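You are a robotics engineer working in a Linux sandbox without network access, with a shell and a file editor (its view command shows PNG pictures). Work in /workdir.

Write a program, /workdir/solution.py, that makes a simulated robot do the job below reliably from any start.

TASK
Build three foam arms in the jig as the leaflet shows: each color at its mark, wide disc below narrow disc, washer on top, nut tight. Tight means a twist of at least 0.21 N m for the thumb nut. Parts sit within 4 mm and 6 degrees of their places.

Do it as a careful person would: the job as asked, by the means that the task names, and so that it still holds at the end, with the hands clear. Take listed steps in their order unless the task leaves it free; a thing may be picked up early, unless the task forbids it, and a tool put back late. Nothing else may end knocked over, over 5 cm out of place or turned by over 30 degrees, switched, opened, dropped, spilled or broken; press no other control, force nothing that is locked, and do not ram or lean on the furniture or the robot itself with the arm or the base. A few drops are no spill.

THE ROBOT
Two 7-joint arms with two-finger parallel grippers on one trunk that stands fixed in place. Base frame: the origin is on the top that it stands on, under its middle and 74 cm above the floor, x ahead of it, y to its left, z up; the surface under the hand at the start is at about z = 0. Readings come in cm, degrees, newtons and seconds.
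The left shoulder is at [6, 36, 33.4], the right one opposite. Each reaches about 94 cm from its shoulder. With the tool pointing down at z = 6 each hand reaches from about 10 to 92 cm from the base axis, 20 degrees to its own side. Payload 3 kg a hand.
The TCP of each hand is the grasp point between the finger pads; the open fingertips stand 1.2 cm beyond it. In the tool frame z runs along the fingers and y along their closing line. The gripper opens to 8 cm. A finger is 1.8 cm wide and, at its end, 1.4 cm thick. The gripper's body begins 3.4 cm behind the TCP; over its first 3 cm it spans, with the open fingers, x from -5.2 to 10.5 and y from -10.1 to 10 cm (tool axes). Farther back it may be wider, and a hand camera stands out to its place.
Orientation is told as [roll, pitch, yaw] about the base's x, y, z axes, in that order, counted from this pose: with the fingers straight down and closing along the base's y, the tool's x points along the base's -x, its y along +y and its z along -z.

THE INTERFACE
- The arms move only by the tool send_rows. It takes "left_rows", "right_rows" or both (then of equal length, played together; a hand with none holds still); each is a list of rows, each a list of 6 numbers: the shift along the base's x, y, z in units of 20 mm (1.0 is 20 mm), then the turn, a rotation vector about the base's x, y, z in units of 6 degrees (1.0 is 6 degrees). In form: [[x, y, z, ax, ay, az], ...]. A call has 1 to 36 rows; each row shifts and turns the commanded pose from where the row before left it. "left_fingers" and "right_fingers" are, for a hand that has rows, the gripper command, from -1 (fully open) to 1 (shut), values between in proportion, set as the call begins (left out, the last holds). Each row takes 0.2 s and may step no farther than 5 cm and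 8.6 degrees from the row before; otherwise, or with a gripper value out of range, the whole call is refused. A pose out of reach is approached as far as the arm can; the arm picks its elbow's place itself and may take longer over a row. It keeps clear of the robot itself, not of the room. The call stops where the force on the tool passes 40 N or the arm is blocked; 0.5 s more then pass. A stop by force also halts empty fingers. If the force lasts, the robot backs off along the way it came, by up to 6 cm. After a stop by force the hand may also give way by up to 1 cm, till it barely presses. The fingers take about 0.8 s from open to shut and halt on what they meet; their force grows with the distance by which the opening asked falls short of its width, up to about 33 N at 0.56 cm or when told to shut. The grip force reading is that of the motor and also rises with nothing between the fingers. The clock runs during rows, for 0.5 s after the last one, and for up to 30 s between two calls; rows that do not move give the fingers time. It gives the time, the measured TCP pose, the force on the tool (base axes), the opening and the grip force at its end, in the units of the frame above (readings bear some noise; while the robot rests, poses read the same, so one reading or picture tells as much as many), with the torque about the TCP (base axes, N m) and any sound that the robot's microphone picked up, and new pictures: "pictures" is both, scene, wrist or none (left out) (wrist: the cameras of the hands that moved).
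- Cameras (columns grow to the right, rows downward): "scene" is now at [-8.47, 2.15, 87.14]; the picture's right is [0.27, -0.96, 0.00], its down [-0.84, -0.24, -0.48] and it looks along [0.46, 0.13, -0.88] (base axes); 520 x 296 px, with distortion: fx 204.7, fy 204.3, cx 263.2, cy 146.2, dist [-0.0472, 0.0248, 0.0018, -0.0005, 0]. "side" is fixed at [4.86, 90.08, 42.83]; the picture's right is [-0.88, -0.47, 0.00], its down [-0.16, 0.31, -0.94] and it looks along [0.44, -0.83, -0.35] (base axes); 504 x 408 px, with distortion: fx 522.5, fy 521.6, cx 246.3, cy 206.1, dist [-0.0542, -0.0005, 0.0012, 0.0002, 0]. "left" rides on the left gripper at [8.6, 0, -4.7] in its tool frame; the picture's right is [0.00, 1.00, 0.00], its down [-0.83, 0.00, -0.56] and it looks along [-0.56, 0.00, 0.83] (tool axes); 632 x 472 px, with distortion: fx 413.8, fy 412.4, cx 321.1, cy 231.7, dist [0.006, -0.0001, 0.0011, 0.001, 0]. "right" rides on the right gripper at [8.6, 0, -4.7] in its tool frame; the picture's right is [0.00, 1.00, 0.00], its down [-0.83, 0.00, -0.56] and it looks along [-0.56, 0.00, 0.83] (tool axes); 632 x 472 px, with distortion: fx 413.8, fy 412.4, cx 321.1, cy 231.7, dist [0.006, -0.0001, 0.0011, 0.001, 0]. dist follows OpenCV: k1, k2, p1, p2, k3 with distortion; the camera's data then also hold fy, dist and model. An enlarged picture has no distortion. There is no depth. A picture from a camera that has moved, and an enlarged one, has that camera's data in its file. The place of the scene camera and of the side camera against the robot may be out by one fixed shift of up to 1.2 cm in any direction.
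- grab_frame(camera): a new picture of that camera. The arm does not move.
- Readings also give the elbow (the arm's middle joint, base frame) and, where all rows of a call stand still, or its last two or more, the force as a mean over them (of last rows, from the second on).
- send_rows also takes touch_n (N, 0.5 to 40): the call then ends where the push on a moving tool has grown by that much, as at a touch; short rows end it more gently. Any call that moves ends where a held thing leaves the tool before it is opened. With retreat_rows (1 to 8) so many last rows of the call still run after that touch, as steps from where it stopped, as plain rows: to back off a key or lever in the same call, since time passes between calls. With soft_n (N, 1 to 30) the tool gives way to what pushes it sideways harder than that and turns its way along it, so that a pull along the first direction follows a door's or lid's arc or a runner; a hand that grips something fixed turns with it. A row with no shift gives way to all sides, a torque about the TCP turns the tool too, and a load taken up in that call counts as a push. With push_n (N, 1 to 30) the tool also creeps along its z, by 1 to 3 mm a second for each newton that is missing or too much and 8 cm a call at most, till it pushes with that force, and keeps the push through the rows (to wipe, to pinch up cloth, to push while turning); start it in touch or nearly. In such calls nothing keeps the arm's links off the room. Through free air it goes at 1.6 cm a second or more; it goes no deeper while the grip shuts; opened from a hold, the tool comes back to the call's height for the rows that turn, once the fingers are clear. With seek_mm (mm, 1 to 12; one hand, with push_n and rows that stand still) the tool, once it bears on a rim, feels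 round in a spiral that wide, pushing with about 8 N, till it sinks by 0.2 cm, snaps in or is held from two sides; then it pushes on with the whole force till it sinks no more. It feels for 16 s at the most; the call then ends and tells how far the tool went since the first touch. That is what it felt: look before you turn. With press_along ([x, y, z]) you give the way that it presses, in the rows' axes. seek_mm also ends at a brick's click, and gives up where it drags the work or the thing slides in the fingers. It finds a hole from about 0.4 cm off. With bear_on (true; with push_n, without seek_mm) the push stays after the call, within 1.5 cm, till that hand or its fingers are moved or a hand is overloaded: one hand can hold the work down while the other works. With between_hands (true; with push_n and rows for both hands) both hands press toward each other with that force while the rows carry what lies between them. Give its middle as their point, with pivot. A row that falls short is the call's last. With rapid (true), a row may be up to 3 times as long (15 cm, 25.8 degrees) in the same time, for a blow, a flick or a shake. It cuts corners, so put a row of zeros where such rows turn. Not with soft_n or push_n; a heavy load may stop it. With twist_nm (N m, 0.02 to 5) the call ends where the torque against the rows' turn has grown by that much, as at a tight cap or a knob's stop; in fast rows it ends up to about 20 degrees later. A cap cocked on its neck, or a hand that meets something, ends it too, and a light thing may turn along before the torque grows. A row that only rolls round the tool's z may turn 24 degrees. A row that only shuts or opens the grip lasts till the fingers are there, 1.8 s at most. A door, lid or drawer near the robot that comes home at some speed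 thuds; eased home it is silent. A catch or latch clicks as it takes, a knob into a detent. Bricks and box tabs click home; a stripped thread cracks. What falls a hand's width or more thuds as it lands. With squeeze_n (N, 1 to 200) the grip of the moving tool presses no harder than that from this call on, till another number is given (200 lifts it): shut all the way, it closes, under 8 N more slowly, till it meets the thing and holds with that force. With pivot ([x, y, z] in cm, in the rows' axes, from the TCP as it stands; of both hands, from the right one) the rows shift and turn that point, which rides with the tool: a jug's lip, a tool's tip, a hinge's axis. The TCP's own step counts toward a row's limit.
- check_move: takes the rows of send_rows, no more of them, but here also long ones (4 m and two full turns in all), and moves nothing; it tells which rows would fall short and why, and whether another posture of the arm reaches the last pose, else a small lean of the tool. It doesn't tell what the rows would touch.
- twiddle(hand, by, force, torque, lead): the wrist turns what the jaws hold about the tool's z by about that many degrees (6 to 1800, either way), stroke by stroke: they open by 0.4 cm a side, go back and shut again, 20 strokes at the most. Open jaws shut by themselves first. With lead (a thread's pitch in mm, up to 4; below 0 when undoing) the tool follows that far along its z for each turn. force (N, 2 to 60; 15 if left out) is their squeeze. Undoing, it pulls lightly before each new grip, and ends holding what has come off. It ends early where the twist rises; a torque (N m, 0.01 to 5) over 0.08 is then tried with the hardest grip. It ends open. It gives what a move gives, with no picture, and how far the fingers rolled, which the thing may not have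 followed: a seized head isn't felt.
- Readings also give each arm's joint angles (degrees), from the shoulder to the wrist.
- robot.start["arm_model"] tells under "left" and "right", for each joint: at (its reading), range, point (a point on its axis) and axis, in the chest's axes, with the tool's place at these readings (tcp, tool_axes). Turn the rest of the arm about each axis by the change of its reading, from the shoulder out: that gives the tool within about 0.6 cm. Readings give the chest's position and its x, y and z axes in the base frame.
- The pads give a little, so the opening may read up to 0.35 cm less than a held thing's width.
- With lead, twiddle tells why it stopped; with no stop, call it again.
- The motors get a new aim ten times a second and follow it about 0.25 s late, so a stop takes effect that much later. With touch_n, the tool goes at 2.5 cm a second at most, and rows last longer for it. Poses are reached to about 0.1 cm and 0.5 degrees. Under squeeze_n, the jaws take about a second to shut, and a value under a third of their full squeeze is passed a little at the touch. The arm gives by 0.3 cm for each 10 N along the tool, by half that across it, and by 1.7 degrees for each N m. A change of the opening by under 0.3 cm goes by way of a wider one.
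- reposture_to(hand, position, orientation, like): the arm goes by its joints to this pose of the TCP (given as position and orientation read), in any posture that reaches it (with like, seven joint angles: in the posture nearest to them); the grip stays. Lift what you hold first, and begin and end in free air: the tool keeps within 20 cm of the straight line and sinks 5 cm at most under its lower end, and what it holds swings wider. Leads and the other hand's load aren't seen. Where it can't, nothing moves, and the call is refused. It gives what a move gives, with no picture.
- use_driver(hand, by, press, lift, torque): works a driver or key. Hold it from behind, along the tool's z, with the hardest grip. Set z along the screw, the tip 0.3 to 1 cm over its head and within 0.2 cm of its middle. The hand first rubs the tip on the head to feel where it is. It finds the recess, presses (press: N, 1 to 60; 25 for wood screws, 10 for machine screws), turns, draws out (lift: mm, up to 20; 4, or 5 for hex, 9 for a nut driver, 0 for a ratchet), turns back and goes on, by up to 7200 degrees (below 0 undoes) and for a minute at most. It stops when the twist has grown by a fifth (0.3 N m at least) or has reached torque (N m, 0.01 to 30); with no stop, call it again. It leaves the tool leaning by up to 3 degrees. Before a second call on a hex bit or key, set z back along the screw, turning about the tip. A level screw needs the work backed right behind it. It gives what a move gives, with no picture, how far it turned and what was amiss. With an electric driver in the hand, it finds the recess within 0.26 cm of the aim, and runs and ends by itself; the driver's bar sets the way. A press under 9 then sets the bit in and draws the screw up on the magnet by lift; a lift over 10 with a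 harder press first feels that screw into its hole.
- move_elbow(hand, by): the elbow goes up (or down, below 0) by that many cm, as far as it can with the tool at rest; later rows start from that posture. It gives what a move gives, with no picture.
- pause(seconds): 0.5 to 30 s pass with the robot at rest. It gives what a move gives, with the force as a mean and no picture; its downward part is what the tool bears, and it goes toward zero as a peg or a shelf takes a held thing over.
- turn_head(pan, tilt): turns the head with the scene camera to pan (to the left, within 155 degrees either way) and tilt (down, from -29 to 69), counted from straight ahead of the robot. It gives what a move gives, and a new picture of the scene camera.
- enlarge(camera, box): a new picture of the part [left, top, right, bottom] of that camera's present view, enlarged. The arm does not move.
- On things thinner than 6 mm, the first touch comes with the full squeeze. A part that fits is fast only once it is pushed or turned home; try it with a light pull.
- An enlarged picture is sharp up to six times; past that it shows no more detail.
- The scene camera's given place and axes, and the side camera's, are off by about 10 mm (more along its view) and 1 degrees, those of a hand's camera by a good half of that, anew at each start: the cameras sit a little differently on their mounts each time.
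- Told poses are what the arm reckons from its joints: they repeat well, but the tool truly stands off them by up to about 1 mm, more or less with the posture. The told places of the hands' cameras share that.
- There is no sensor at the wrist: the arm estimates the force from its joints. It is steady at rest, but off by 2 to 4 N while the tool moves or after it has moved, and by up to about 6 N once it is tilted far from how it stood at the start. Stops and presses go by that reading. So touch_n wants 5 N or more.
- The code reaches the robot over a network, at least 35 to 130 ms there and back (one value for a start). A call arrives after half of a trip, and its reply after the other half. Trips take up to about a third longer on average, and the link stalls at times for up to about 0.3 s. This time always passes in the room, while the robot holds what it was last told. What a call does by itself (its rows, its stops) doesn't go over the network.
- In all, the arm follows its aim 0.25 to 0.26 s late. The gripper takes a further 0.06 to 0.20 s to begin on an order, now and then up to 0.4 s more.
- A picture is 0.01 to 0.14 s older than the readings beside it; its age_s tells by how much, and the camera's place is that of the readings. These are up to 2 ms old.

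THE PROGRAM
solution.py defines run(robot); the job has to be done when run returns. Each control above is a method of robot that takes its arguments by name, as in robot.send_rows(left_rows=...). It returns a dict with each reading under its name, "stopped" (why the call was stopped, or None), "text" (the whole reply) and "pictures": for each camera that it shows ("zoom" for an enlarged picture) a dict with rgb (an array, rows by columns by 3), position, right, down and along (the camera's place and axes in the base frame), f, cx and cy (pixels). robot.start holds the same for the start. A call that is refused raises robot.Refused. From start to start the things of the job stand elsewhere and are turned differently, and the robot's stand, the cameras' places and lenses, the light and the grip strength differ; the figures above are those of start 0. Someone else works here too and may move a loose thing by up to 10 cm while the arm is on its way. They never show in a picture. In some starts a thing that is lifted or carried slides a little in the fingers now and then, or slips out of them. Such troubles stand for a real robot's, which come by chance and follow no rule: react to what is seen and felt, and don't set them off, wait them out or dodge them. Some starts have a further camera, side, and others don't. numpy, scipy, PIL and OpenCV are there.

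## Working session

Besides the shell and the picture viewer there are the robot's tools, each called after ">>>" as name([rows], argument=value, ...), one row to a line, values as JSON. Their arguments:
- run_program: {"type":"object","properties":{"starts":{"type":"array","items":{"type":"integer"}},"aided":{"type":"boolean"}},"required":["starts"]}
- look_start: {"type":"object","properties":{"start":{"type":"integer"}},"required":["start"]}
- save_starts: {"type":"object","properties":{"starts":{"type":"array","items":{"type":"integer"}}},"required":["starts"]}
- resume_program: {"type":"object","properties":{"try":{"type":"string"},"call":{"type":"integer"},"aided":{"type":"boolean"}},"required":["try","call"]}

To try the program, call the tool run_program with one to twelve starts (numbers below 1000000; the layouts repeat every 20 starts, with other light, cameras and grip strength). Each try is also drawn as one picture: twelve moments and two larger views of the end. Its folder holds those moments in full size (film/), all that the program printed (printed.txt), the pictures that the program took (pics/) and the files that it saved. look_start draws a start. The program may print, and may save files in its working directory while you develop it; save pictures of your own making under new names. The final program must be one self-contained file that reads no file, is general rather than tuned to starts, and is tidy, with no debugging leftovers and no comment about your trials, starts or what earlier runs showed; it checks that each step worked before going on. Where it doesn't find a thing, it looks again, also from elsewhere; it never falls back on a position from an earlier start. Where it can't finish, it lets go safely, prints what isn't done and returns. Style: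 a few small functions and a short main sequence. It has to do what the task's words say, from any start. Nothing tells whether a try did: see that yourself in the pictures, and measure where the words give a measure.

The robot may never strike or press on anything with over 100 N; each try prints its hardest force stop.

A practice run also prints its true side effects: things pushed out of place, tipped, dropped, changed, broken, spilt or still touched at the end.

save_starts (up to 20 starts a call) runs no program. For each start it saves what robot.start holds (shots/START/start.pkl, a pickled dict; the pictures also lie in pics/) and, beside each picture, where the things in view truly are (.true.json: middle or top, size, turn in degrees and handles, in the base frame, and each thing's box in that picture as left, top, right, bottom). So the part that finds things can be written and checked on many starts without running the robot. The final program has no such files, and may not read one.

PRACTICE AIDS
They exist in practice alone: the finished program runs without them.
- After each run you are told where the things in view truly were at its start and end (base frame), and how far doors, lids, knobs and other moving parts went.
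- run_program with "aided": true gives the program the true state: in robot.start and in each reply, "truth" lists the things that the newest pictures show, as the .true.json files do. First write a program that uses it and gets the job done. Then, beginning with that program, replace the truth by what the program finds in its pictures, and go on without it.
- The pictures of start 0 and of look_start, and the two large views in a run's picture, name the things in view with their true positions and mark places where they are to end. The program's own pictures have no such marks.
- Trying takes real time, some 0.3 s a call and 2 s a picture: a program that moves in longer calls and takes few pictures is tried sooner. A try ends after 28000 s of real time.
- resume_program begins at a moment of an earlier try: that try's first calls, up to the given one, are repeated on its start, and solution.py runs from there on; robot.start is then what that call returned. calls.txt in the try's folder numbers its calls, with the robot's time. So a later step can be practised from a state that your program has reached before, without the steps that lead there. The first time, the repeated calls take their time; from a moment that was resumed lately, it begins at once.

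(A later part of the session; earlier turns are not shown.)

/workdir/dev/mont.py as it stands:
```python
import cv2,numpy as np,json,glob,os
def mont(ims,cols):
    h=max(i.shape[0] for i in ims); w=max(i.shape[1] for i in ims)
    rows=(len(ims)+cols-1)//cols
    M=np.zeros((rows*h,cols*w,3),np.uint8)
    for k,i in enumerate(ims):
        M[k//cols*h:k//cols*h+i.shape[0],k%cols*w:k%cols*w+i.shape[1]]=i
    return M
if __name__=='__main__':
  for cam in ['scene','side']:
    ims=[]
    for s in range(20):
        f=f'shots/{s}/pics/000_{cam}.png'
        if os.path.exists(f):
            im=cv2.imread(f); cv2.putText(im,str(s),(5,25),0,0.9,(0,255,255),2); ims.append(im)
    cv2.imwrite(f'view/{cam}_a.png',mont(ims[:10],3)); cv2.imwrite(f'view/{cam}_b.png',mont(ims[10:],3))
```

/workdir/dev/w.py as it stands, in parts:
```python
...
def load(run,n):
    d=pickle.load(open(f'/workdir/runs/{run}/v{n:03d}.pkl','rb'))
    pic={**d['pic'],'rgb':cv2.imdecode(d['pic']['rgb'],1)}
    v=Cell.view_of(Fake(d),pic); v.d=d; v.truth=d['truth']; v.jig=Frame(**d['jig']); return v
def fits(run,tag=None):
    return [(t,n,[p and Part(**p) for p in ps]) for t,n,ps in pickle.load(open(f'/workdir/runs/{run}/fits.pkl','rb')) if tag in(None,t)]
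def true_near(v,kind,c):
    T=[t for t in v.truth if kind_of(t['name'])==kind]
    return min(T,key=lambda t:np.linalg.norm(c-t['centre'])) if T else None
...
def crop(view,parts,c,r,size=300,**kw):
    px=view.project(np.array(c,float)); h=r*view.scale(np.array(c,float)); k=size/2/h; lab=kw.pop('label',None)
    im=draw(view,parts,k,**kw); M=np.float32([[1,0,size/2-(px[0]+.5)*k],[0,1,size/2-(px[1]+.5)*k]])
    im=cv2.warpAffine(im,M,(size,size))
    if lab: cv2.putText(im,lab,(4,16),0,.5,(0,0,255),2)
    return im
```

```bash
cd /workdir && for s in 0 8 10 17; do echo "--- $s"; grep -v '    #' runs/015_start$s/log.txt | cut -c1-210 | grep -E 'identify|survey|calibrate|!!!|END' | head -48; done
```

```text
--- 0
  16.7 calibrate right [35.98  9.97  0.02] -0.48 mount [-0.03 -0.66  0.04  0.05  0.12 -0.16] cast [-0.01 -0.01] {'green': 9.0, 'blue': 0.0, 'pink': -9.0} cpu 0.5
  31.4 calibrate left [36.06 10.    0.03] -0.00 mount [-0.39 -0.08 -0.82 -0.5  -0.42 -0.03] cast [ 0.   -0.06] {'green': 9.0, 'blue': 0.0, 'pink': -9.0} cpu 0.5
  33.9 identify v10 spindle [37.1 37.5  2.4] -> spindle [37.04 35.02  3.68] tilt 89.7 sh 0.91 ERR [0.04 0.02 0.08] truetilt 90 cpu 0.3
  33.9 identify v11 spindle [30.3 37.5  2.4] -> spindle [30.53 35.02  3.65] tilt 89.6 sh 0.92 ERR [0.03 0.02 0.05] truetilt 90 cpu 0.3
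  33.9 identify v12 spindle [46.7 30.7  2.4] -> None cpu 0.3
  33.9 identify v13 spindle [48.1 25.9  2.4] -> None cpu 0.3
  33.9 identify v14 spindle [23.3 37.9  2.4] -> spindle [24.04 35.04  3.67] tilt 89.6 sh 0.91 ERR [0.04 0.04 0.07] truetilt 90 cpu 0.3
  33.9 identify v15 washer [46.7 30.7  2.4] -> washer [46.97 30.71  1.6 ] tilt 0.0 sh 0.98 ERR [0.07 0.01 0.  ] truetilt 0 cpu 0.0
  33.9 identify v16 washer [48.7 25.7  2.4] -> washer [49.06 25.7   1.6 ] tilt 0.0 sh 0.98 ERR [0.06 0.   0.  ] truetilt 0 cpu 0.0
  33.9 identify v17 washer [54.1 42.5  2.4] -> washer [55.1  42.71  0.4 ] tilt 0.0 sh 0.96 ERR [ 0.1   0.01 -0.  ] truetilt 0 cpu 0.0
  33.9 identify v18 nut [26.3 22.3  2.4] -> nut [26.32 22.52  2.7 ] tilt 0.0 sh 0.87 ERR [0.12 0.32 0.8 ] truetilt 0 cpu 0.2
  33.9 identify v19 nut [27.5  4.9  2.4] -> nut [27.35  3.83  1.3 ] tilt 4.1 sh 0.77 ERR [ 0.05 -0.37 -0.6 ] truetilt 0 cpu 0.1
  33.9 identify v20 nut [31.3 23.1  2.4] -> None cpu 0.2
  40.1 identify v22 wide green disc [ 44.1  -12.47   2.4 ] -> narrow green disc [ 44.09 -12.2    2.45] tilt 0.0 sh 0.99 ERR [ 0.09  0.   -0.05] truetilt 0 cpu 0.2
  40.1 identify v23 wide green disc [ 27.1  -21.87   2.4 ] -> wide green disc [ 27.32 -21.82   3.48] tilt 36.5 sh 0.62 ERR [0.12 0.98 0.98] truetilt 0 cpu 0.3
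  40.1 identify v24 wide blue disc [35.1  -9.67  2.4 ] -> wide blue disc [35.07 -9.49  2.45] tilt 0.0 sh 0.99 ERR [ 0.07  0.01 -0.05] truetilt 0 cpu 0.2
  40.1 identify v25 wide blue disc [ 48.9  -23.87   2.4 ] -> None cpu 0.3
  40.1 identify v26 wide pink disc [28.7  -8.87  2.4 ] -> narrow pink disc [28.77 -8.58  2.45] tilt 0.0 sh 0.99 ERR [ 0.07  0.02 -0.05] truetilt 0 cpu 0.2
  40.1 identify v27 wide pink disc [ 33.9  -22.47   2.4 ] -> narrow pink disc [ 34.03 -22.55   2.65] tilt 21.4 sh 0.65 ERR [  5.33 -13.95   0.15] truetilt 0 cpu 0.3
  40.1 identify v28 spindle [37.1  39.93  2.4 ] -> spindle [37.11 35.08  3.63] tilt 89.7 sh 0.93 ERR [0.11 0.08 0.03] truetilt 90 cpu 0.3
  40.1 identify v29 spindle [30.5  39.33  2.4 ] -> spindle [30.6  35.1   3.59] tilt 89.6 sh 0.90 ERR [ 0.1   0.1  -0.01] truetilt 90 cpu 0.3
  40.1 identify v30 spindle [23.5  38.73  2.4 ] -> spindle [24.14 34.92  3.88] tilt 89.8 sh 0.93 ERR [ 0.14 -0.08  0.28] truetilt 90 cpu 0.3
  40.1 identify v31 spindle [46.9  30.73  2.4 ] -> None cpu 0.3
  40.1 identify v32 spindle [48.1  25.33  2.4 ] -> None cpu 0.3
  40.1 identify v33 washer [46.9  30.53  2.4 ] -> washer [47.05 30.79  1.6 ] tilt 0.0 sh 0.98 ERR [0.15 0.09 0.  ] truetilt 0 cpu 0.0
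  40.1 identify v34 washer [48.9  25.53  2.4 ] -> washer [49.15 25.76  1.6 ] tilt 0.0 sh 0.99 ERR [0.15 0.06 0.  ] truetilt 0 cpu 0.0
  40.1 identify v35 washer [30.5  37.13  2.4 ] -> None cpu 0.2
  40.1 identify v36 washer [37.1  36.93  2.4 ] -> washer [36.61 37.13  2.05] tilt 83.8 sh 0.61 ERR [-10.29   6.43   0.45] truetilt 0 cpu 0.2
  40.1 identify v37 washer [23.5  37.13  2.4 ] -> None cpu 0.2
  40.1 identify v38 washer [26.9  31.73  2.4 ] -> None cpu 0.2
  40.1 identify v39 nut [26.5  22.13  2.4 ] -> nut [26.39 22.03  2.7 ] tilt 0.0 sh 0.83 ERR [ 0.19 -0.17  0.8 ] truetilt 0 cpu 0.2
  40.1 identify v40 nut [22.5  -0.27  2.4 ] -> nut [22.64 -0.06  2.7 ] tilt 0.0 sh 0.86 ERR [0.24 0.24 0.8 ] truetilt 0 cpu 0.2
  40.1 identify v41 nut [27.5   4.33  2.4 ] -> nut [27.45  4.35  2.7 ] tilt 0.0 sh 0.90 ERR [0.15 0.15 0.8 ] truetilt 0 cpu 0.2
  40.1 identify v42 nut [24.1  29.13  2.4 ] -> None cpu 0.2
  40.1 identify v43 nut [37.7  29.33  2.4 ] -> None cpu 0.2
  40.1 identify v44 nut [30.9  34.33  2.4 ] -> None cpu 0.2
  40.1 identify v45 nut [31.3  -2.67  2.4 ] -> None cpu 0.2
  40.1 identify v46 nut [24.5  34.13  2.4 ] -> None cpu 0.2
  40.1 identify v47 nut [30.9  29.13  2.4 ] -> None cpu 0.2
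  40.1 identify v48 nut [ 29.3  -20.67   2.4 ] -> None cpu 0.2
  40.1 identify v49 nut [ 35.9  -21.67   2.4 ] -> None cpu 0.2
  52.6 identify v51 wide green disc [ 44.35 -12.11   2.4 ] -> narrow green disc [ 44.14 -12.16   2.45] tilt 0.0 sh 0.99 ERR [ 0.14  0.04 -0.05] truetilt 0 cpu 0.3
  52.6 identify v52 wide green disc [ 27.15 -22.91   2.4 ] -> wide green disc [ 27.29 -22.76   2.45] tilt 0.0 sh 0.98 ERR [ 0.09  0.04 -0.05] truetilt 0 cpu 0.3
  52.6 identify v53 wide blue disc [ 49.15 -26.71   2.4 ] -> narrow blue disc [ 49.24 -26.73   1.93] tilt 20.1 sh 0.97 ERR [ 0.14 -0.03  0.03] truetilt 20 cpu 0.4
  52.6 identify v54 wide blue disc [35.15 -9.31  2.4 ] -> wide blue disc [35.12 -9.44  2.45] tilt 0.0 sh 0.99 ERR [ 0.12  0.06 -0.05] truetilt 0 cpu 0.2
  52.6 identify v55 wide pink disc [28.75 -8.51  2.4 ] -> narrow pink disc [28.81 -8.53  2.45] tilt 0.0 sh 0.98 ERR [ 0.11  0.07 -0.05] truetilt 0 cpu 0.2
  52.6 identify v56 wide pink disc [ 34.15 -23.51   2.4 ] -> wide pink disc [ 34.11 -23.37   2.45] tilt 0.0 sh 0.99 ERR [ 0.11  0.03 -0.05] truetilt 0 cpu 0.3
  52.6 identify v57 nut [27.55  4.09  2.4 ] -> nut [27.49  3.89  2.7 ] tilt 0.0 sh 0.82 ERR [ 0.19 -0.31  0.8 ] truetilt 0 cpu 0.2
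--- 8
  14.4 calibrate right [36.02  5.04  0.03] 0.48 mount [-0.08  0.39  0.1  -0.52 -0.18  0.3 ] cast [ 0.04 -0.04] {'green': 9.0, 'blue': 0.0, 'pink': -9.0} cpu 0.5
  29.0 calibrate left [36.07  4.99 -0.  ] 0.24 mount [ 0.45 -0.26 -1.2  -0.41  0.44 -0.37] cast [ 0.01 -0.02] {'green': 9.0, 'blue': 0.0, 'pink': -9.0} cpu 0.5
  31.5 identify v10 spindle [37.16 32.32  2.4 ] -> spindle [37.13 30.    3.44] tilt 88.9 sh 0.88 ERR [ 0.13 -0.   -0.16] truetilt 90 cpu 0.3
  31.5 identify v11 spindle [30.36 32.52  2.4 ] -> spindle [30.58 29.99  3.52] tilt 89.4 sh 0.94 ERR [ 0.08 -0.01 -0.08] truetilt 90 cpu 0.3
  31.5 identify v12 spindle [48.76 25.92  2.4 ] -> None cpu 0.3
  31.5 identify v13 spindle [44.76 22.72  2.4 ] -> None cpu 0.3
  31.5 identify v14 spindle [23.16 33.32  2.4 ] -> None cpu 0.3
  31.5 identify v15 washer [43.96 22.92  2.4 ] -> washer [44.04 22.86  1.6 ] tilt 0.0 sh 0.98 ERR [0.14 0.06 0.  ] truetilt 0 cpu 0.0
  31.5 identify v16 washer [49.56 25.72  2.4 ] -> washer [49.95 25.69  1.6 ] tilt 0.0 sh 0.97 ERR [0.15 0.09 0.  ] truetilt 0 cpu 0.0
  31.5 identify v17 washer [23.56 36.52  2.4 ] -> None cpu 0.2
  31.5 identify v18 washer [54.16 30.92  2.4 ] -> washer [55.24 30.97  0.4 ] tilt 0.0 sh 0.94 ERR [ 0.14  0.07 -0.  ] truetilt 0 cpu 0.0
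  31.5 identify v19 washer [23.56 30.32  2.4 ] -> None cpu 0.2
  31.5 identify v20 washer [19.56 36.92  2.4 ] -> None cpu 0.2
  31.5 identify v21 nut [22.36  4.12  2.4 ] -> nut [22.47  4.47  2.7 ] tilt 0.0 sh 0.81 ERR [0.37 0.57 0.8 ] truetilt 0 cpu 0.2
  31.5 identify v22 nut [27.16 10.52  2.4 ] -> nut [27.15 10.74  2.7 ] tilt 0.0 sh 0.87 ERR [0.25 0.44 0.8 ] truetilt 0 cpu 0.2
  31.5 identify v23 nut [25.16 34.92  2.4 ] -> None cpu 0.2
  31.5 identify v24 nut [24.16 23.32  2.4 ] -> None cpu 0.2
  31.5 identify v25 nut [24.36 26.92  2.4 ] -> None cpu 0.2
  31.5 identify v26 nut [25.36 30.92  2.4 ] -> None cpu 0.2
  31.5 identify v27 nut [31.36 18.12  2.4 ] -> None cpu 0.2
  40.0 identify v29 wide green disc [ 45.21 -14.77   2.4 ] -> narrow green disc [ 45.17 -14.45   2.45] tilt 0.0 sh 0.99 ERR [ 0.17  0.05 -0.05] truetilt 0 cpu 0.2
  40.0 identify v30 wide green disc [ 27.01 -22.37   2.4 ] -> wide green disc [ 26.99 -22.59   2.45] tilt 0.0 sh 0.99 ERR [ 0.19  0.01 -0.05] truetilt 0 cpu 0.2
  40.0 identify v31 wide blue disc [ 38.61 -17.77   2.4 ] -> wide blue disc [ 38.57 -17.37   2.45] tilt 0.0 sh 0.99 ERR [ 0.17  0.03 -0.05] truetilt 0 cpu 0.2
  40.0 identify v32 wide blue disc [ 51.81 -24.97   2.4 ] -> narrow blue disc [ 51.82 -25.13   2.45] tilt 0.0 sh 0.99 ERR [ 0.22  0.07 -0.05] truetilt 0 cpu 0.1
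  40.0 identify v33 wide pink disc [ 26.41 -10.37   2.4 ] -> narrow pink disc [ 26.44 -10.1    2.45] tilt 0.0 sh 0.99 ERR [ 0.14 -0.   -0.05] truetilt 0 cpu 0.2
  40.0 identify v34 spindle [30.21 36.23  2.4 ] -> spindle [30.49 29.98  3.73] tilt 90.0 sh 0.92 ERR [-0.01 -0.02  0.13] truetilt 90 cpu 0.3
  40.0 identify v35 spindle [37.01 33.83  2.4 ] -> spindle [36.98 29.98  3.76] tilt 90.0 sh 0.93 ERR [-0.02 -0.02  0.16] truetilt 90 cpu 0.3
  40.0 identify v36 spindle [23.41 34.63  2.4 ] -> spindle [24.01 29.89  3.81] tilt 90.0 sh 0.94 ERR [ 0.01 -0.11  0.21] truetilt 90 cpu 0.3
  40.0 identify v37 spindle [44.61 22.63  2.4 ] -> None cpu 0.3
  40.0 identify v38 washer [43.81 22.63  2.4 ] -> washer [43.72 22.59  2.4 ] tilt 0.0 sh 0.95 ERR [-0.18 -0.21  0.8 ] truetilt 0 cpu 0.0
  40.0 identify v39 washer [37.01 35.43  2.4 ] -> None cpu 0.2
  40.0 identify v40 washer [30.21 32.03  2.4 ] -> None cpu 0.2
  40.0 identify v41 washer [37.01 32.03  2.4 ] -> None cpu 0.2
  40.0 identify v42 washer [23.41 32.03  2.4 ] -> None cpu 0.2
  40.0 identify v43 washer [30.41 36.43  2.4 ] -> washer [31.17 36.67  2.11] tilt 89.5 sh 0.80 ERR [-12.73  13.87   0.51] truetilt 0 cpu 0.2
  40.0 identify v44 washer [26.61 26.63  2.4 ] -> None cpu 0.2
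  40.0 identify v45 nut [24.21 -2.57  2.4 ] -> nut [24.24 -2.36  2.7 ] tilt 0.0 sh 0.87 ERR [0.24 0.14 0.8 ] truetilt 0 cpu 0.2
  40.0 identify v46 nut [27.21 10.23  2.4 ] -> nut [27.04 10.22  2.7 ] tilt 0.0 sh 0.92 ERR [ 0.14 -0.08  0.8 ] truetilt 0 cpu 0.2
  40.0 identify v47 nut [22.41  3.83  2.4 ] -> nut [22.36  3.92  2.7 ] tilt 0.0 sh 0.85 ERR [0.26 0.02 0.8 ] truetilt 0 cpu 0.2
  40.0 identify v48 nut [24.21 24.03  2.4 ] -> None cpu 0.2
  40.0 identify v49 nut [37.41 29.03  2.4 ] -> None cpu 0.2
  40.0 identify v50 nut [30.81 29.03  2.4 ] -> None cpu 0.2
  40.0 identify v51 nut [37.61 24.43  2.4 ] -> None cpu 0.2
  40.0 identify v52 nut [ 29.81 -21.57   2.4 ] -> None cpu 0.2
  40.0 identify v53 nut [24.41 29.03  2.4 ] -> None cpu 0.2
  40.0 identify v54 nut [30.81 24.23  2.4 ] -> None cpu 0.2
  40.0 identify v55 nut [31.41 -7.77  2.4 ] -> None cpu 0.2
  40.0 identify v56 nut [31.21 17.63  2.4 ] -> None cpu 0.2
--- 10
  14.4 calibrate right [31.01  0.1   0.03] 0.28 mount [-0.27  0.02  0.83 -0.13 -0.76 -0.34] cast [0.   0.02] {'green': 9.0, 'blue': 0.0, 'pink': -9.0} cpu 0.5
  28.4 calibrate left [31.01  0.06  0.02] 0.17 mount [ 0.07  0.02  0.09 -0.43  0.51  0.1 ] cast [0.01 0.02] {'green': 9.0, 'blue': 0.0, 'pink': -9.0} cpu 0.5
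  30.9 identify v10 spindle [31.93 27.6   2.4 ] -> spindle [31.97 25.13  3.7 ] tilt 89.6 sh 0.93 ERR [-0.03  0.13  0.1 ] truetilt 90 cpu 0.3
  30.9 identify v11 spindle [25.13 27.6   2.4 ] -> spindle [25.44 25.08  3.56] tilt 89.1 sh 0.90 ERR [-0.06  0.08 -0.04] truetilt 90 cpu 0.3
  30.9 identify v12 spindle [37.13 11.    2.4 ] -> None cpu 0.3
  30.9 identify v13 spindle [39.53 19.6   2.4 ] -> None cpu 0.3
  30.9 identify v14 spindle [17.93 28.4   2.4 ] -> None cpu 0.3
  30.9 identify v15 washer [37.93 10.6   2.4 ] -> washer [38.11 10.55  1.6 ] tilt 0.0 sh 0.98 ERR [0.01 0.15 0.  ] truetilt 0 cpu 0.0
  30.9 identify v16 washer [38.53 19.6   2.4 ] -> washer [38.8  19.66  1.6 ] tilt 0.0 sh 0.98 ERR [-0.    0.16  0.  ] truetilt 0 cpu 0.0
  30.9 identify v17 washer [18.53 31.6   2.4 ] -> None cpu 0.2
  30.9 identify v18 washer [18.33 25.4   2.4 ] -> None cpu 0.2
  30.9 identify v19 washer [38.13 35.2   2.4 ] -> None cpu 0.2
  30.9 identify v20 nut [21.53  2.8   2.4 ] -> nut [21.62  3.    2.7 ] tilt 0.0 sh 0.85 ERR [0.12 0.6  0.8 ] truetilt 0 cpu 0.2
  30.9 identify v21 nut [19.13  7.8   2.4 ] -> nut [19.15  7.98  2.7 ] tilt 0.0 sh 0.88 ERR [0.15 0.48 0.8 ] truetilt 0 cpu 0.2
  30.9 identify v22 nut [20.13 30.2   2.4 ] -> None cpu 0.2
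  30.9 identify v23 nut [18.93 18.4   2.4 ] -> None cpu 0.2
  30.9 identify v24 nut [19.13 22.    2.4 ] -> None cpu 0.2
  30.9 identify v25 nut [20.13 26.    2.4 ] -> None cpu 0.2
  30.9 identify v26 nut [26.33 13.2   2.4 ] -> nut [26.88 12.98  1.89] tilt 79.1 sh 0.60 ERR [ 7.88  5.48 -0.01] truetilt 0 cpu 0.2
  38.8 identify v28 wide green disc [ 40.97 -15.96   2.4 ] -> narrow green disc [ 40.78 -15.86   2.45] tilt 0.0 sh 0.99 ERR [ 0.08  0.14 -0.05] truetilt 0 cpu 0.2
  38.8 identify v29 wide green disc [ 22.57 -29.16   2.4 ] -> wide green disc [ 22.59 -29.8    2.45] tilt 0.0 sh 1.00 ERR [ 0.09  0.1  -0.05] truetilt 0 cpu 0.2
  38.8 identify v30 wide blue disc [ 34.17 -20.16   2.4 ] -> wide blue disc [ 34.17 -19.87   2.45] tilt 0.0 sh 0.99 ERR [ 0.07  0.13 -0.05] truetilt 0 cpu 0.2
  38.8 identify v31 wide blue disc [ 46.17 -31.76   2.4 ] -> narrow blue disc [ 46.31 -32.33   2.45] tilt 0.0 sh 1.00 ERR [ 0.11  0.17 -0.05] truetilt 0 cpu 0.1
  38.8 identify v32 wide pink disc [ 20.57 -15.56   2.4 ] -> narrow pink disc [ 20.75 -15.31   2.45] tilt 0.0 sh 0.99 ERR [ 0.05  0.09 -0.05] truetilt 0 cpu 0.2
  38.8 identify v33 wide pink disc [ 33.37 -30.76   2.4 ] -> None cpu 0.3
  38.8 identify v34 spindle [31.97 30.64  2.4 ] -> spindle [31.96 25.24  3.51] tilt 89.5 sh 0.93 ERR [-0.04  0.24 -0.09] truetilt 90 cpu 0.3
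  38.8 identify v35 spindle [25.17 30.04  2.4 ] -> spindle [25.43 25.02  3.85] tilt 89.9 sh 0.94 ERR [-0.07  0.02  0.25] truetilt 90 cpu 0.3
  38.8 identify v36 spindle [18.37 29.44  2.4 ] -> spindle [18.92 25.11  3.67] tilt 89.8 sh 0.93 ERR [-0.08  0.11  0.07] truetilt 90 cpu 0.3
  38.8 identify v37 spindle [37.37 11.04  2.4 ] -> None cpu 0.3
  38.8 identify v38 spindle [39.37 19.44  2.4 ] -> None cpu 0.3
  38.8 identify v39 spindle [37.77 19.44  2.4 ] -> None cpu 0.3
  38.8 identify v40 washer [37.97 10.44  2.4 ] -> washer [38.1  10.58  1.6 ] tilt 0.0 sh 0.97 ERR [-0.    0.18  0.  ] truetilt 0 cpu 0.0
  38.8 identify v41 washer [38.57 19.44  2.4 ] -> washer [38.56 19.34  2.4 ] tilt 0.0 sh 0.98 ERR [-0.24 -0.16  0.8 ] truetilt 0 cpu 0.0
  38.8 identify v42 washer [25.17 27.24  2.4 ] -> None cpu 0.2
  38.8 identify v43 washer [31.97 27.24  2.4 ] -> None cpu 0.2
  38.8 identify v44 washer [18.37 27.24  2.4 ] -> None cpu 0.2
  38.8 identify v45 washer [47.77 15.24  2.4 ] -> None cpu 0.1
  38.8 identify v46 nut [21.57 -8.36  2.4 ] -> nut [21.62 -8.14  2.7 ] tilt 0.0 sh 0.88 ERR [0.12 0.26 0.8 ] truetilt 0 cpu 0.2
  38.8 identify v47 nut [19.17  7.44  2.4 ] -> nut [19.11  7.46  2.7 ] tilt 0.0 sh 0.86 ERR [ 0.11 -0.04  0.8 ] truetilt 0 cpu 0.2
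  38.8 identify v48 nut [21.77  2.44  2.4 ] -> nut [21.59  2.46  2.7 ] tilt 0.0 sh 0.92 ERR [0.09 0.06 0.8 ] truetilt 0 cpu 0.2
  38.8 identify v49 nut [32.37 24.24  2.4 ] -> None cpu 0.2
  38.8 identify v50 nut [18.97 19.24  2.4 ] -> None cpu 0.2
  38.8 identify v51 nut [19.37 24.24  2.4 ] -> None cpu 0.2
  38.8 identify v52 nut [25.77 24.24  2.4 ] -> None cpu 0.2
  38.8 identify v53 nut [32.57 19.44  2.4 ] -> None cpu 0.2
  38.8 identify v54 nut [ 24.97 -28.16   2.4 ] -> None cpu 0.2
  38.8 identify v55 nut [20.17 29.44  2.4 ] -> None cpu 0.2
  38.8 identify v56 nut [ 26.17 -12.56   2.4 ] -> None cpu 0.2
--- 17
  15.6 calibrate right [36.   14.98  0.03] 0.19 mount [-0.3  -0.05 -0.34  0.08  0.71 -0.01] cast [ 0.01 -0.02] {'green': 9.0, 'blue': 0.0, 'pink': -9.0} cpu 0.5
  31.8 calibrate left [35.96 14.94  0.04] -0.11 mount [-0.23 -0.27  0.76  0.17  0.93  0.27] cast [-0.03  0.02] {'green': 9.0, 'blue': 0.0, 'pink': -9.0} cpu 0.5
  34.3 identify v10 spindle [37.07 42.52  2.4 ] -> spindle [36.97 39.95  3.66] tilt 89.5 sh 0.94 ERR [-0.03 -0.05  0.06] truetilt 90 cpu 0.3
  34.3 identify v11 spindle [30.27 42.32  2.4 ] -> spindle [30.48 39.96  3.64] tilt 89.5 sh 0.91 ERR [-0.02 -0.04  0.04] truetilt 90 cpu 0.3
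  34.3 identify v12 spindle [23.47 42.52  2.4 ] -> spindle [23.98 39.98  3.66] tilt 89.4 sh 0.85 ERR [-0.02 -0.02  0.06] truetilt 90 cpu 0.3
  34.3 identify v13 spindle [46.87 37.52  2.4 ] -> None cpu 0.3
  34.3 identify v14 spindle [44.47 31.72  2.4 ] -> None cpu 0.3
  34.3 identify v15 spindle [42.67 43.12  2.4 ] -> None cpu 0.4
  34.3 identify v16 washer [46.87 36.72  2.4 ] -> washer [47.1  36.63  1.6 ] tilt 0.0 sh 0.98 ERR [-0.   -0.07  0.  ] truetilt 0 cpu 0.0
  34.3 identify v17 washer [45.27 31.72  2.4 ] -> washer [45.48 31.73  1.6 ] tilt 0.0 sh 0.97 ERR [-0.02 -0.07  0.  ] truetilt 0 cpu 0.0
  34.3 identify v18 washer [43.07 43.92  2.4 ] -> washer [43.31 43.96  1.6 ] tilt 0.0 sh 0.97 ERR [ 0.01 -0.04  0.  ] truetilt 0 cpu 0.0
  34.3 identify v19 nut [24.07 15.12  2.4 ] -> nut [24.07 15.53  2.7 ] tilt 0.0 sh 0.82 ERR [0.07 0.53 0.8 ] truetilt 0 cpu 0.2
  34.3 identify v20 nut [22.27 26.12  2.4 ] -> nut [22.23 26.21  2.7 ] tilt 0.0 sh 0.89 ERR [0.13 0.31 0.8 ] truetilt 0 cpu 0.2
  34.3 identify v21 nut [31.27 28.12  2.4 ] -> None cpu 0.2
  41.3 identify v23 wide green disc [44.1   0.92  2.4 ] -> narrow green disc [44.03  1.04  2.45] tilt 0.0 sh 0.99 ERR [-0.07 -0.06 -0.05] truetilt 0 cpu 0.2
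  41.3 identify v24 wide blue disc [34.9  -4.88  2.4 ] -> wide blue disc [34.9  -4.54  2.45] tilt 0.0 sh 0.99 ERR [-0.1  -0.04 -0.05] truetilt 0 cpu 0.2
  41.3 identify v25 wide blue disc [ 51.5  -13.48   2.4 ] -> narrow blue disc [ 51.2  -13.39   2.45] tilt 0.0 sh 0.99 ERR [-0.1  -0.09 -0.05] truetilt 0 cpu 0.2
  41.3 identify v26 wide pink disc [23.1  -7.68  2.4 ] -> narrow pink disc [23.28 -7.32  2.45] tilt 0.0 sh 0.99 ERR [-0.12 -0.02 -0.05] truetilt 0 cpu 0.2
  41.3 identify v27 spindle [30.5  45.12  2.4 ] -> spindle [30.48 40.01  3.63] tilt 89.6 sh 0.88 ERR [-0.02  0.01  0.03] truetilt 90 cpu 0.3
  41.3 identify v28 spindle [37.1  43.92  2.4 ] -> spindle [36.97 39.88  3.82] tilt 89.9 sh 0.95 ERR [-0.03 -0.12  0.22] truetilt 90 cpu 0.3
  41.3 identify v29 spindle [37.3  45.52  2.4 ] -> spindle [36.99 39.96  3.71] tilt 90.0 sh 0.94 ERR [-0.01 -0.04  0.11] truetilt 90 cpu 0.3
  41.3 identify v30 spindle [46.9  37.32  2.4 ] -> None cpu 0.3
  41.3 identify v31 spindle [45.9  31.72  2.4 ] -> None cpu 0.3
  41.3 identify v32 spindle [44.3  31.32  2.4 ] -> None cpu 0.3
  41.3 identify v33 spindle [23.5  43.92  2.4 ] -> spindle [24.02 39.88  3.87] tilt 89.9 sh 0.96 ERR [ 0.02 -0.12  0.27] truetilt 90 cpu 0.3
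  41.3 identify v34 spindle [43.1  44.72  2.4 ] -> None cpu 0.3
  41.3 identify v35 washer [46.9  36.52  2.4 ] -> washer [47.12 36.7   1.6 ] tilt 0.0 sh 0.99 ERR [0.02 0.   0.  ] truetilt 0 cpu 0.0
  41.3 identify v36 washer [45.3  31.52  2.4 ] -> washer [45.51 31.8   1.6 ] tilt 0.0 sh 0.98 ERR [ 0.01 -0.    0.  ] truetilt 0 cpu 0.0
  41.3 identify v37 washer [43.1  43.72  2.4 ] -> washer [43.33 44.03  1.6 ] tilt 0.0 sh 0.99 ERR [0.03 0.03 0.  ] truetilt 0 cpu 0.0
  41.3 identify v38 washer [37.1  41.72  2.4 ] -> None cpu 0.2
  41.3 identify v39 washer [30.3  41.92  2.4 ] -> None cpu 0.2
  41.3 identify v40 washer [23.5  41.92  2.4 ] -> None cpu 0.2
  41.3 identify v41 washer [30.5  45.12  2.4 ] -> washer [31.2  45.34  2.1 ] tilt 89.8 sh 0.85 ERR [-12.1    1.34   0.5 ] truetilt 0 cpu 0.2
  41.3 identify v42 washer [26.9  36.52  2.4 ] -> None cpu 0.2
  41.3 identify v43 nut [22.3  25.92  2.4 ] -> nut [22.23 25.71  2.7 ] tilt 0.0 sh 0.84 ERR [ 0.13 -0.19  0.8 ] truetilt 0 cpu 0.2
  41.3 identify v44 nut [24.1   7.52  2.4 ] -> nut [24.05  7.65  2.7 ] tilt 0.0 sh 0.86 ERR [0.05 0.15 0.8 ] truetilt 0 cpu 0.2
  41.3 identify v45 nut [24.1  14.92  2.4 ] -> nut [24.07 15.    2.7 ] tilt 0.0 sh 0.86 ERR [0.07 0.   0.8 ] truetilt 0 cpu 0.2
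  41.3 identify v46 nut [24.1  34.12  2.4 ] -> None cpu 0.2
  41.3 identify v47 nut [30.9  39.32  2.4 ] -> None cpu 0.2
  41.3 identify v48 nut [37.5  34.32  2.4 ] -> None cpu 0.2
  41.3 identify v49 nut [37.3  39.32  2.4 ] -> None cpu 0.2
  41.3 identify v50 nut [31.1   2.32  2.4 ] -> None cpu 0.2
  41.3 identify v51 nut [24.3  39.32  2.4 ] -> None cpu 0.2
  41.3 identify v52 nut [30.7  34.32  2.4 ] -> None cpu 0.2
  55.4 identify v54 wide green disc [44.26  1.25  2.4 ] -> narrow green disc [44.09  1.07  2.45] tilt 0.0 sh 0.99 ERR [-0.01 -0.03 -0.05] truetilt 0 cpu 0.3
  55.4 identify v55 wide green disc [ 22.46 -21.35   2.4 ] -> wide green disc [ 22.41 -21.27   2.07] tilt 18.9 sh 0.99 ERR [-0.09 -0.07 -0.03] truetilt 19 cpu 0.4
  55.4 identify v56 wide blue disc [ 51.46 -13.35   2.4 ] -> narrow blue disc [ 51.27 -13.36   2.45] tilt 0.0 sh 0.99 ERR [-0.03 -0.06 -0.05] truetilt 0 cpu 0.3
  55.4 identify v57 wide blue disc [35.06 -4.35  2.4 ] -> wide blue disc [34.96 -4.52  2.45] tilt 0.0 sh 0.99 ERR [-0.04 -0.02 -0.05] truetilt 0 cpu 0.3
```

```bash
cd /workdir && cat > dev/n1.py <<'E'
import sys; sys.path.insert(0,'/workdir/dev')
from w import *
ims=[]
for run,ns in (('015_start0',(18,19,41)),('015_start8',(21,45,47)),('015_start10',(20,46)),('015_start17',(19,44))):
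    F={n:p for t,n,p in fits(run,'identify')}
    for n in ns:
        v=load(run,n); p=F[n][0]; t=true_near(v,'nut',p.centre)
        ims.append(crop(v,[],t['centre'],2.6,300,gain=1.8,label=f'{run} {n}'))
cv2.imwrite('/workdir/m.png',mont(ims,5))
E
OMP_NUM_THREADS=1 python3 -u dev/n1.py
```

```text
(no output)
```

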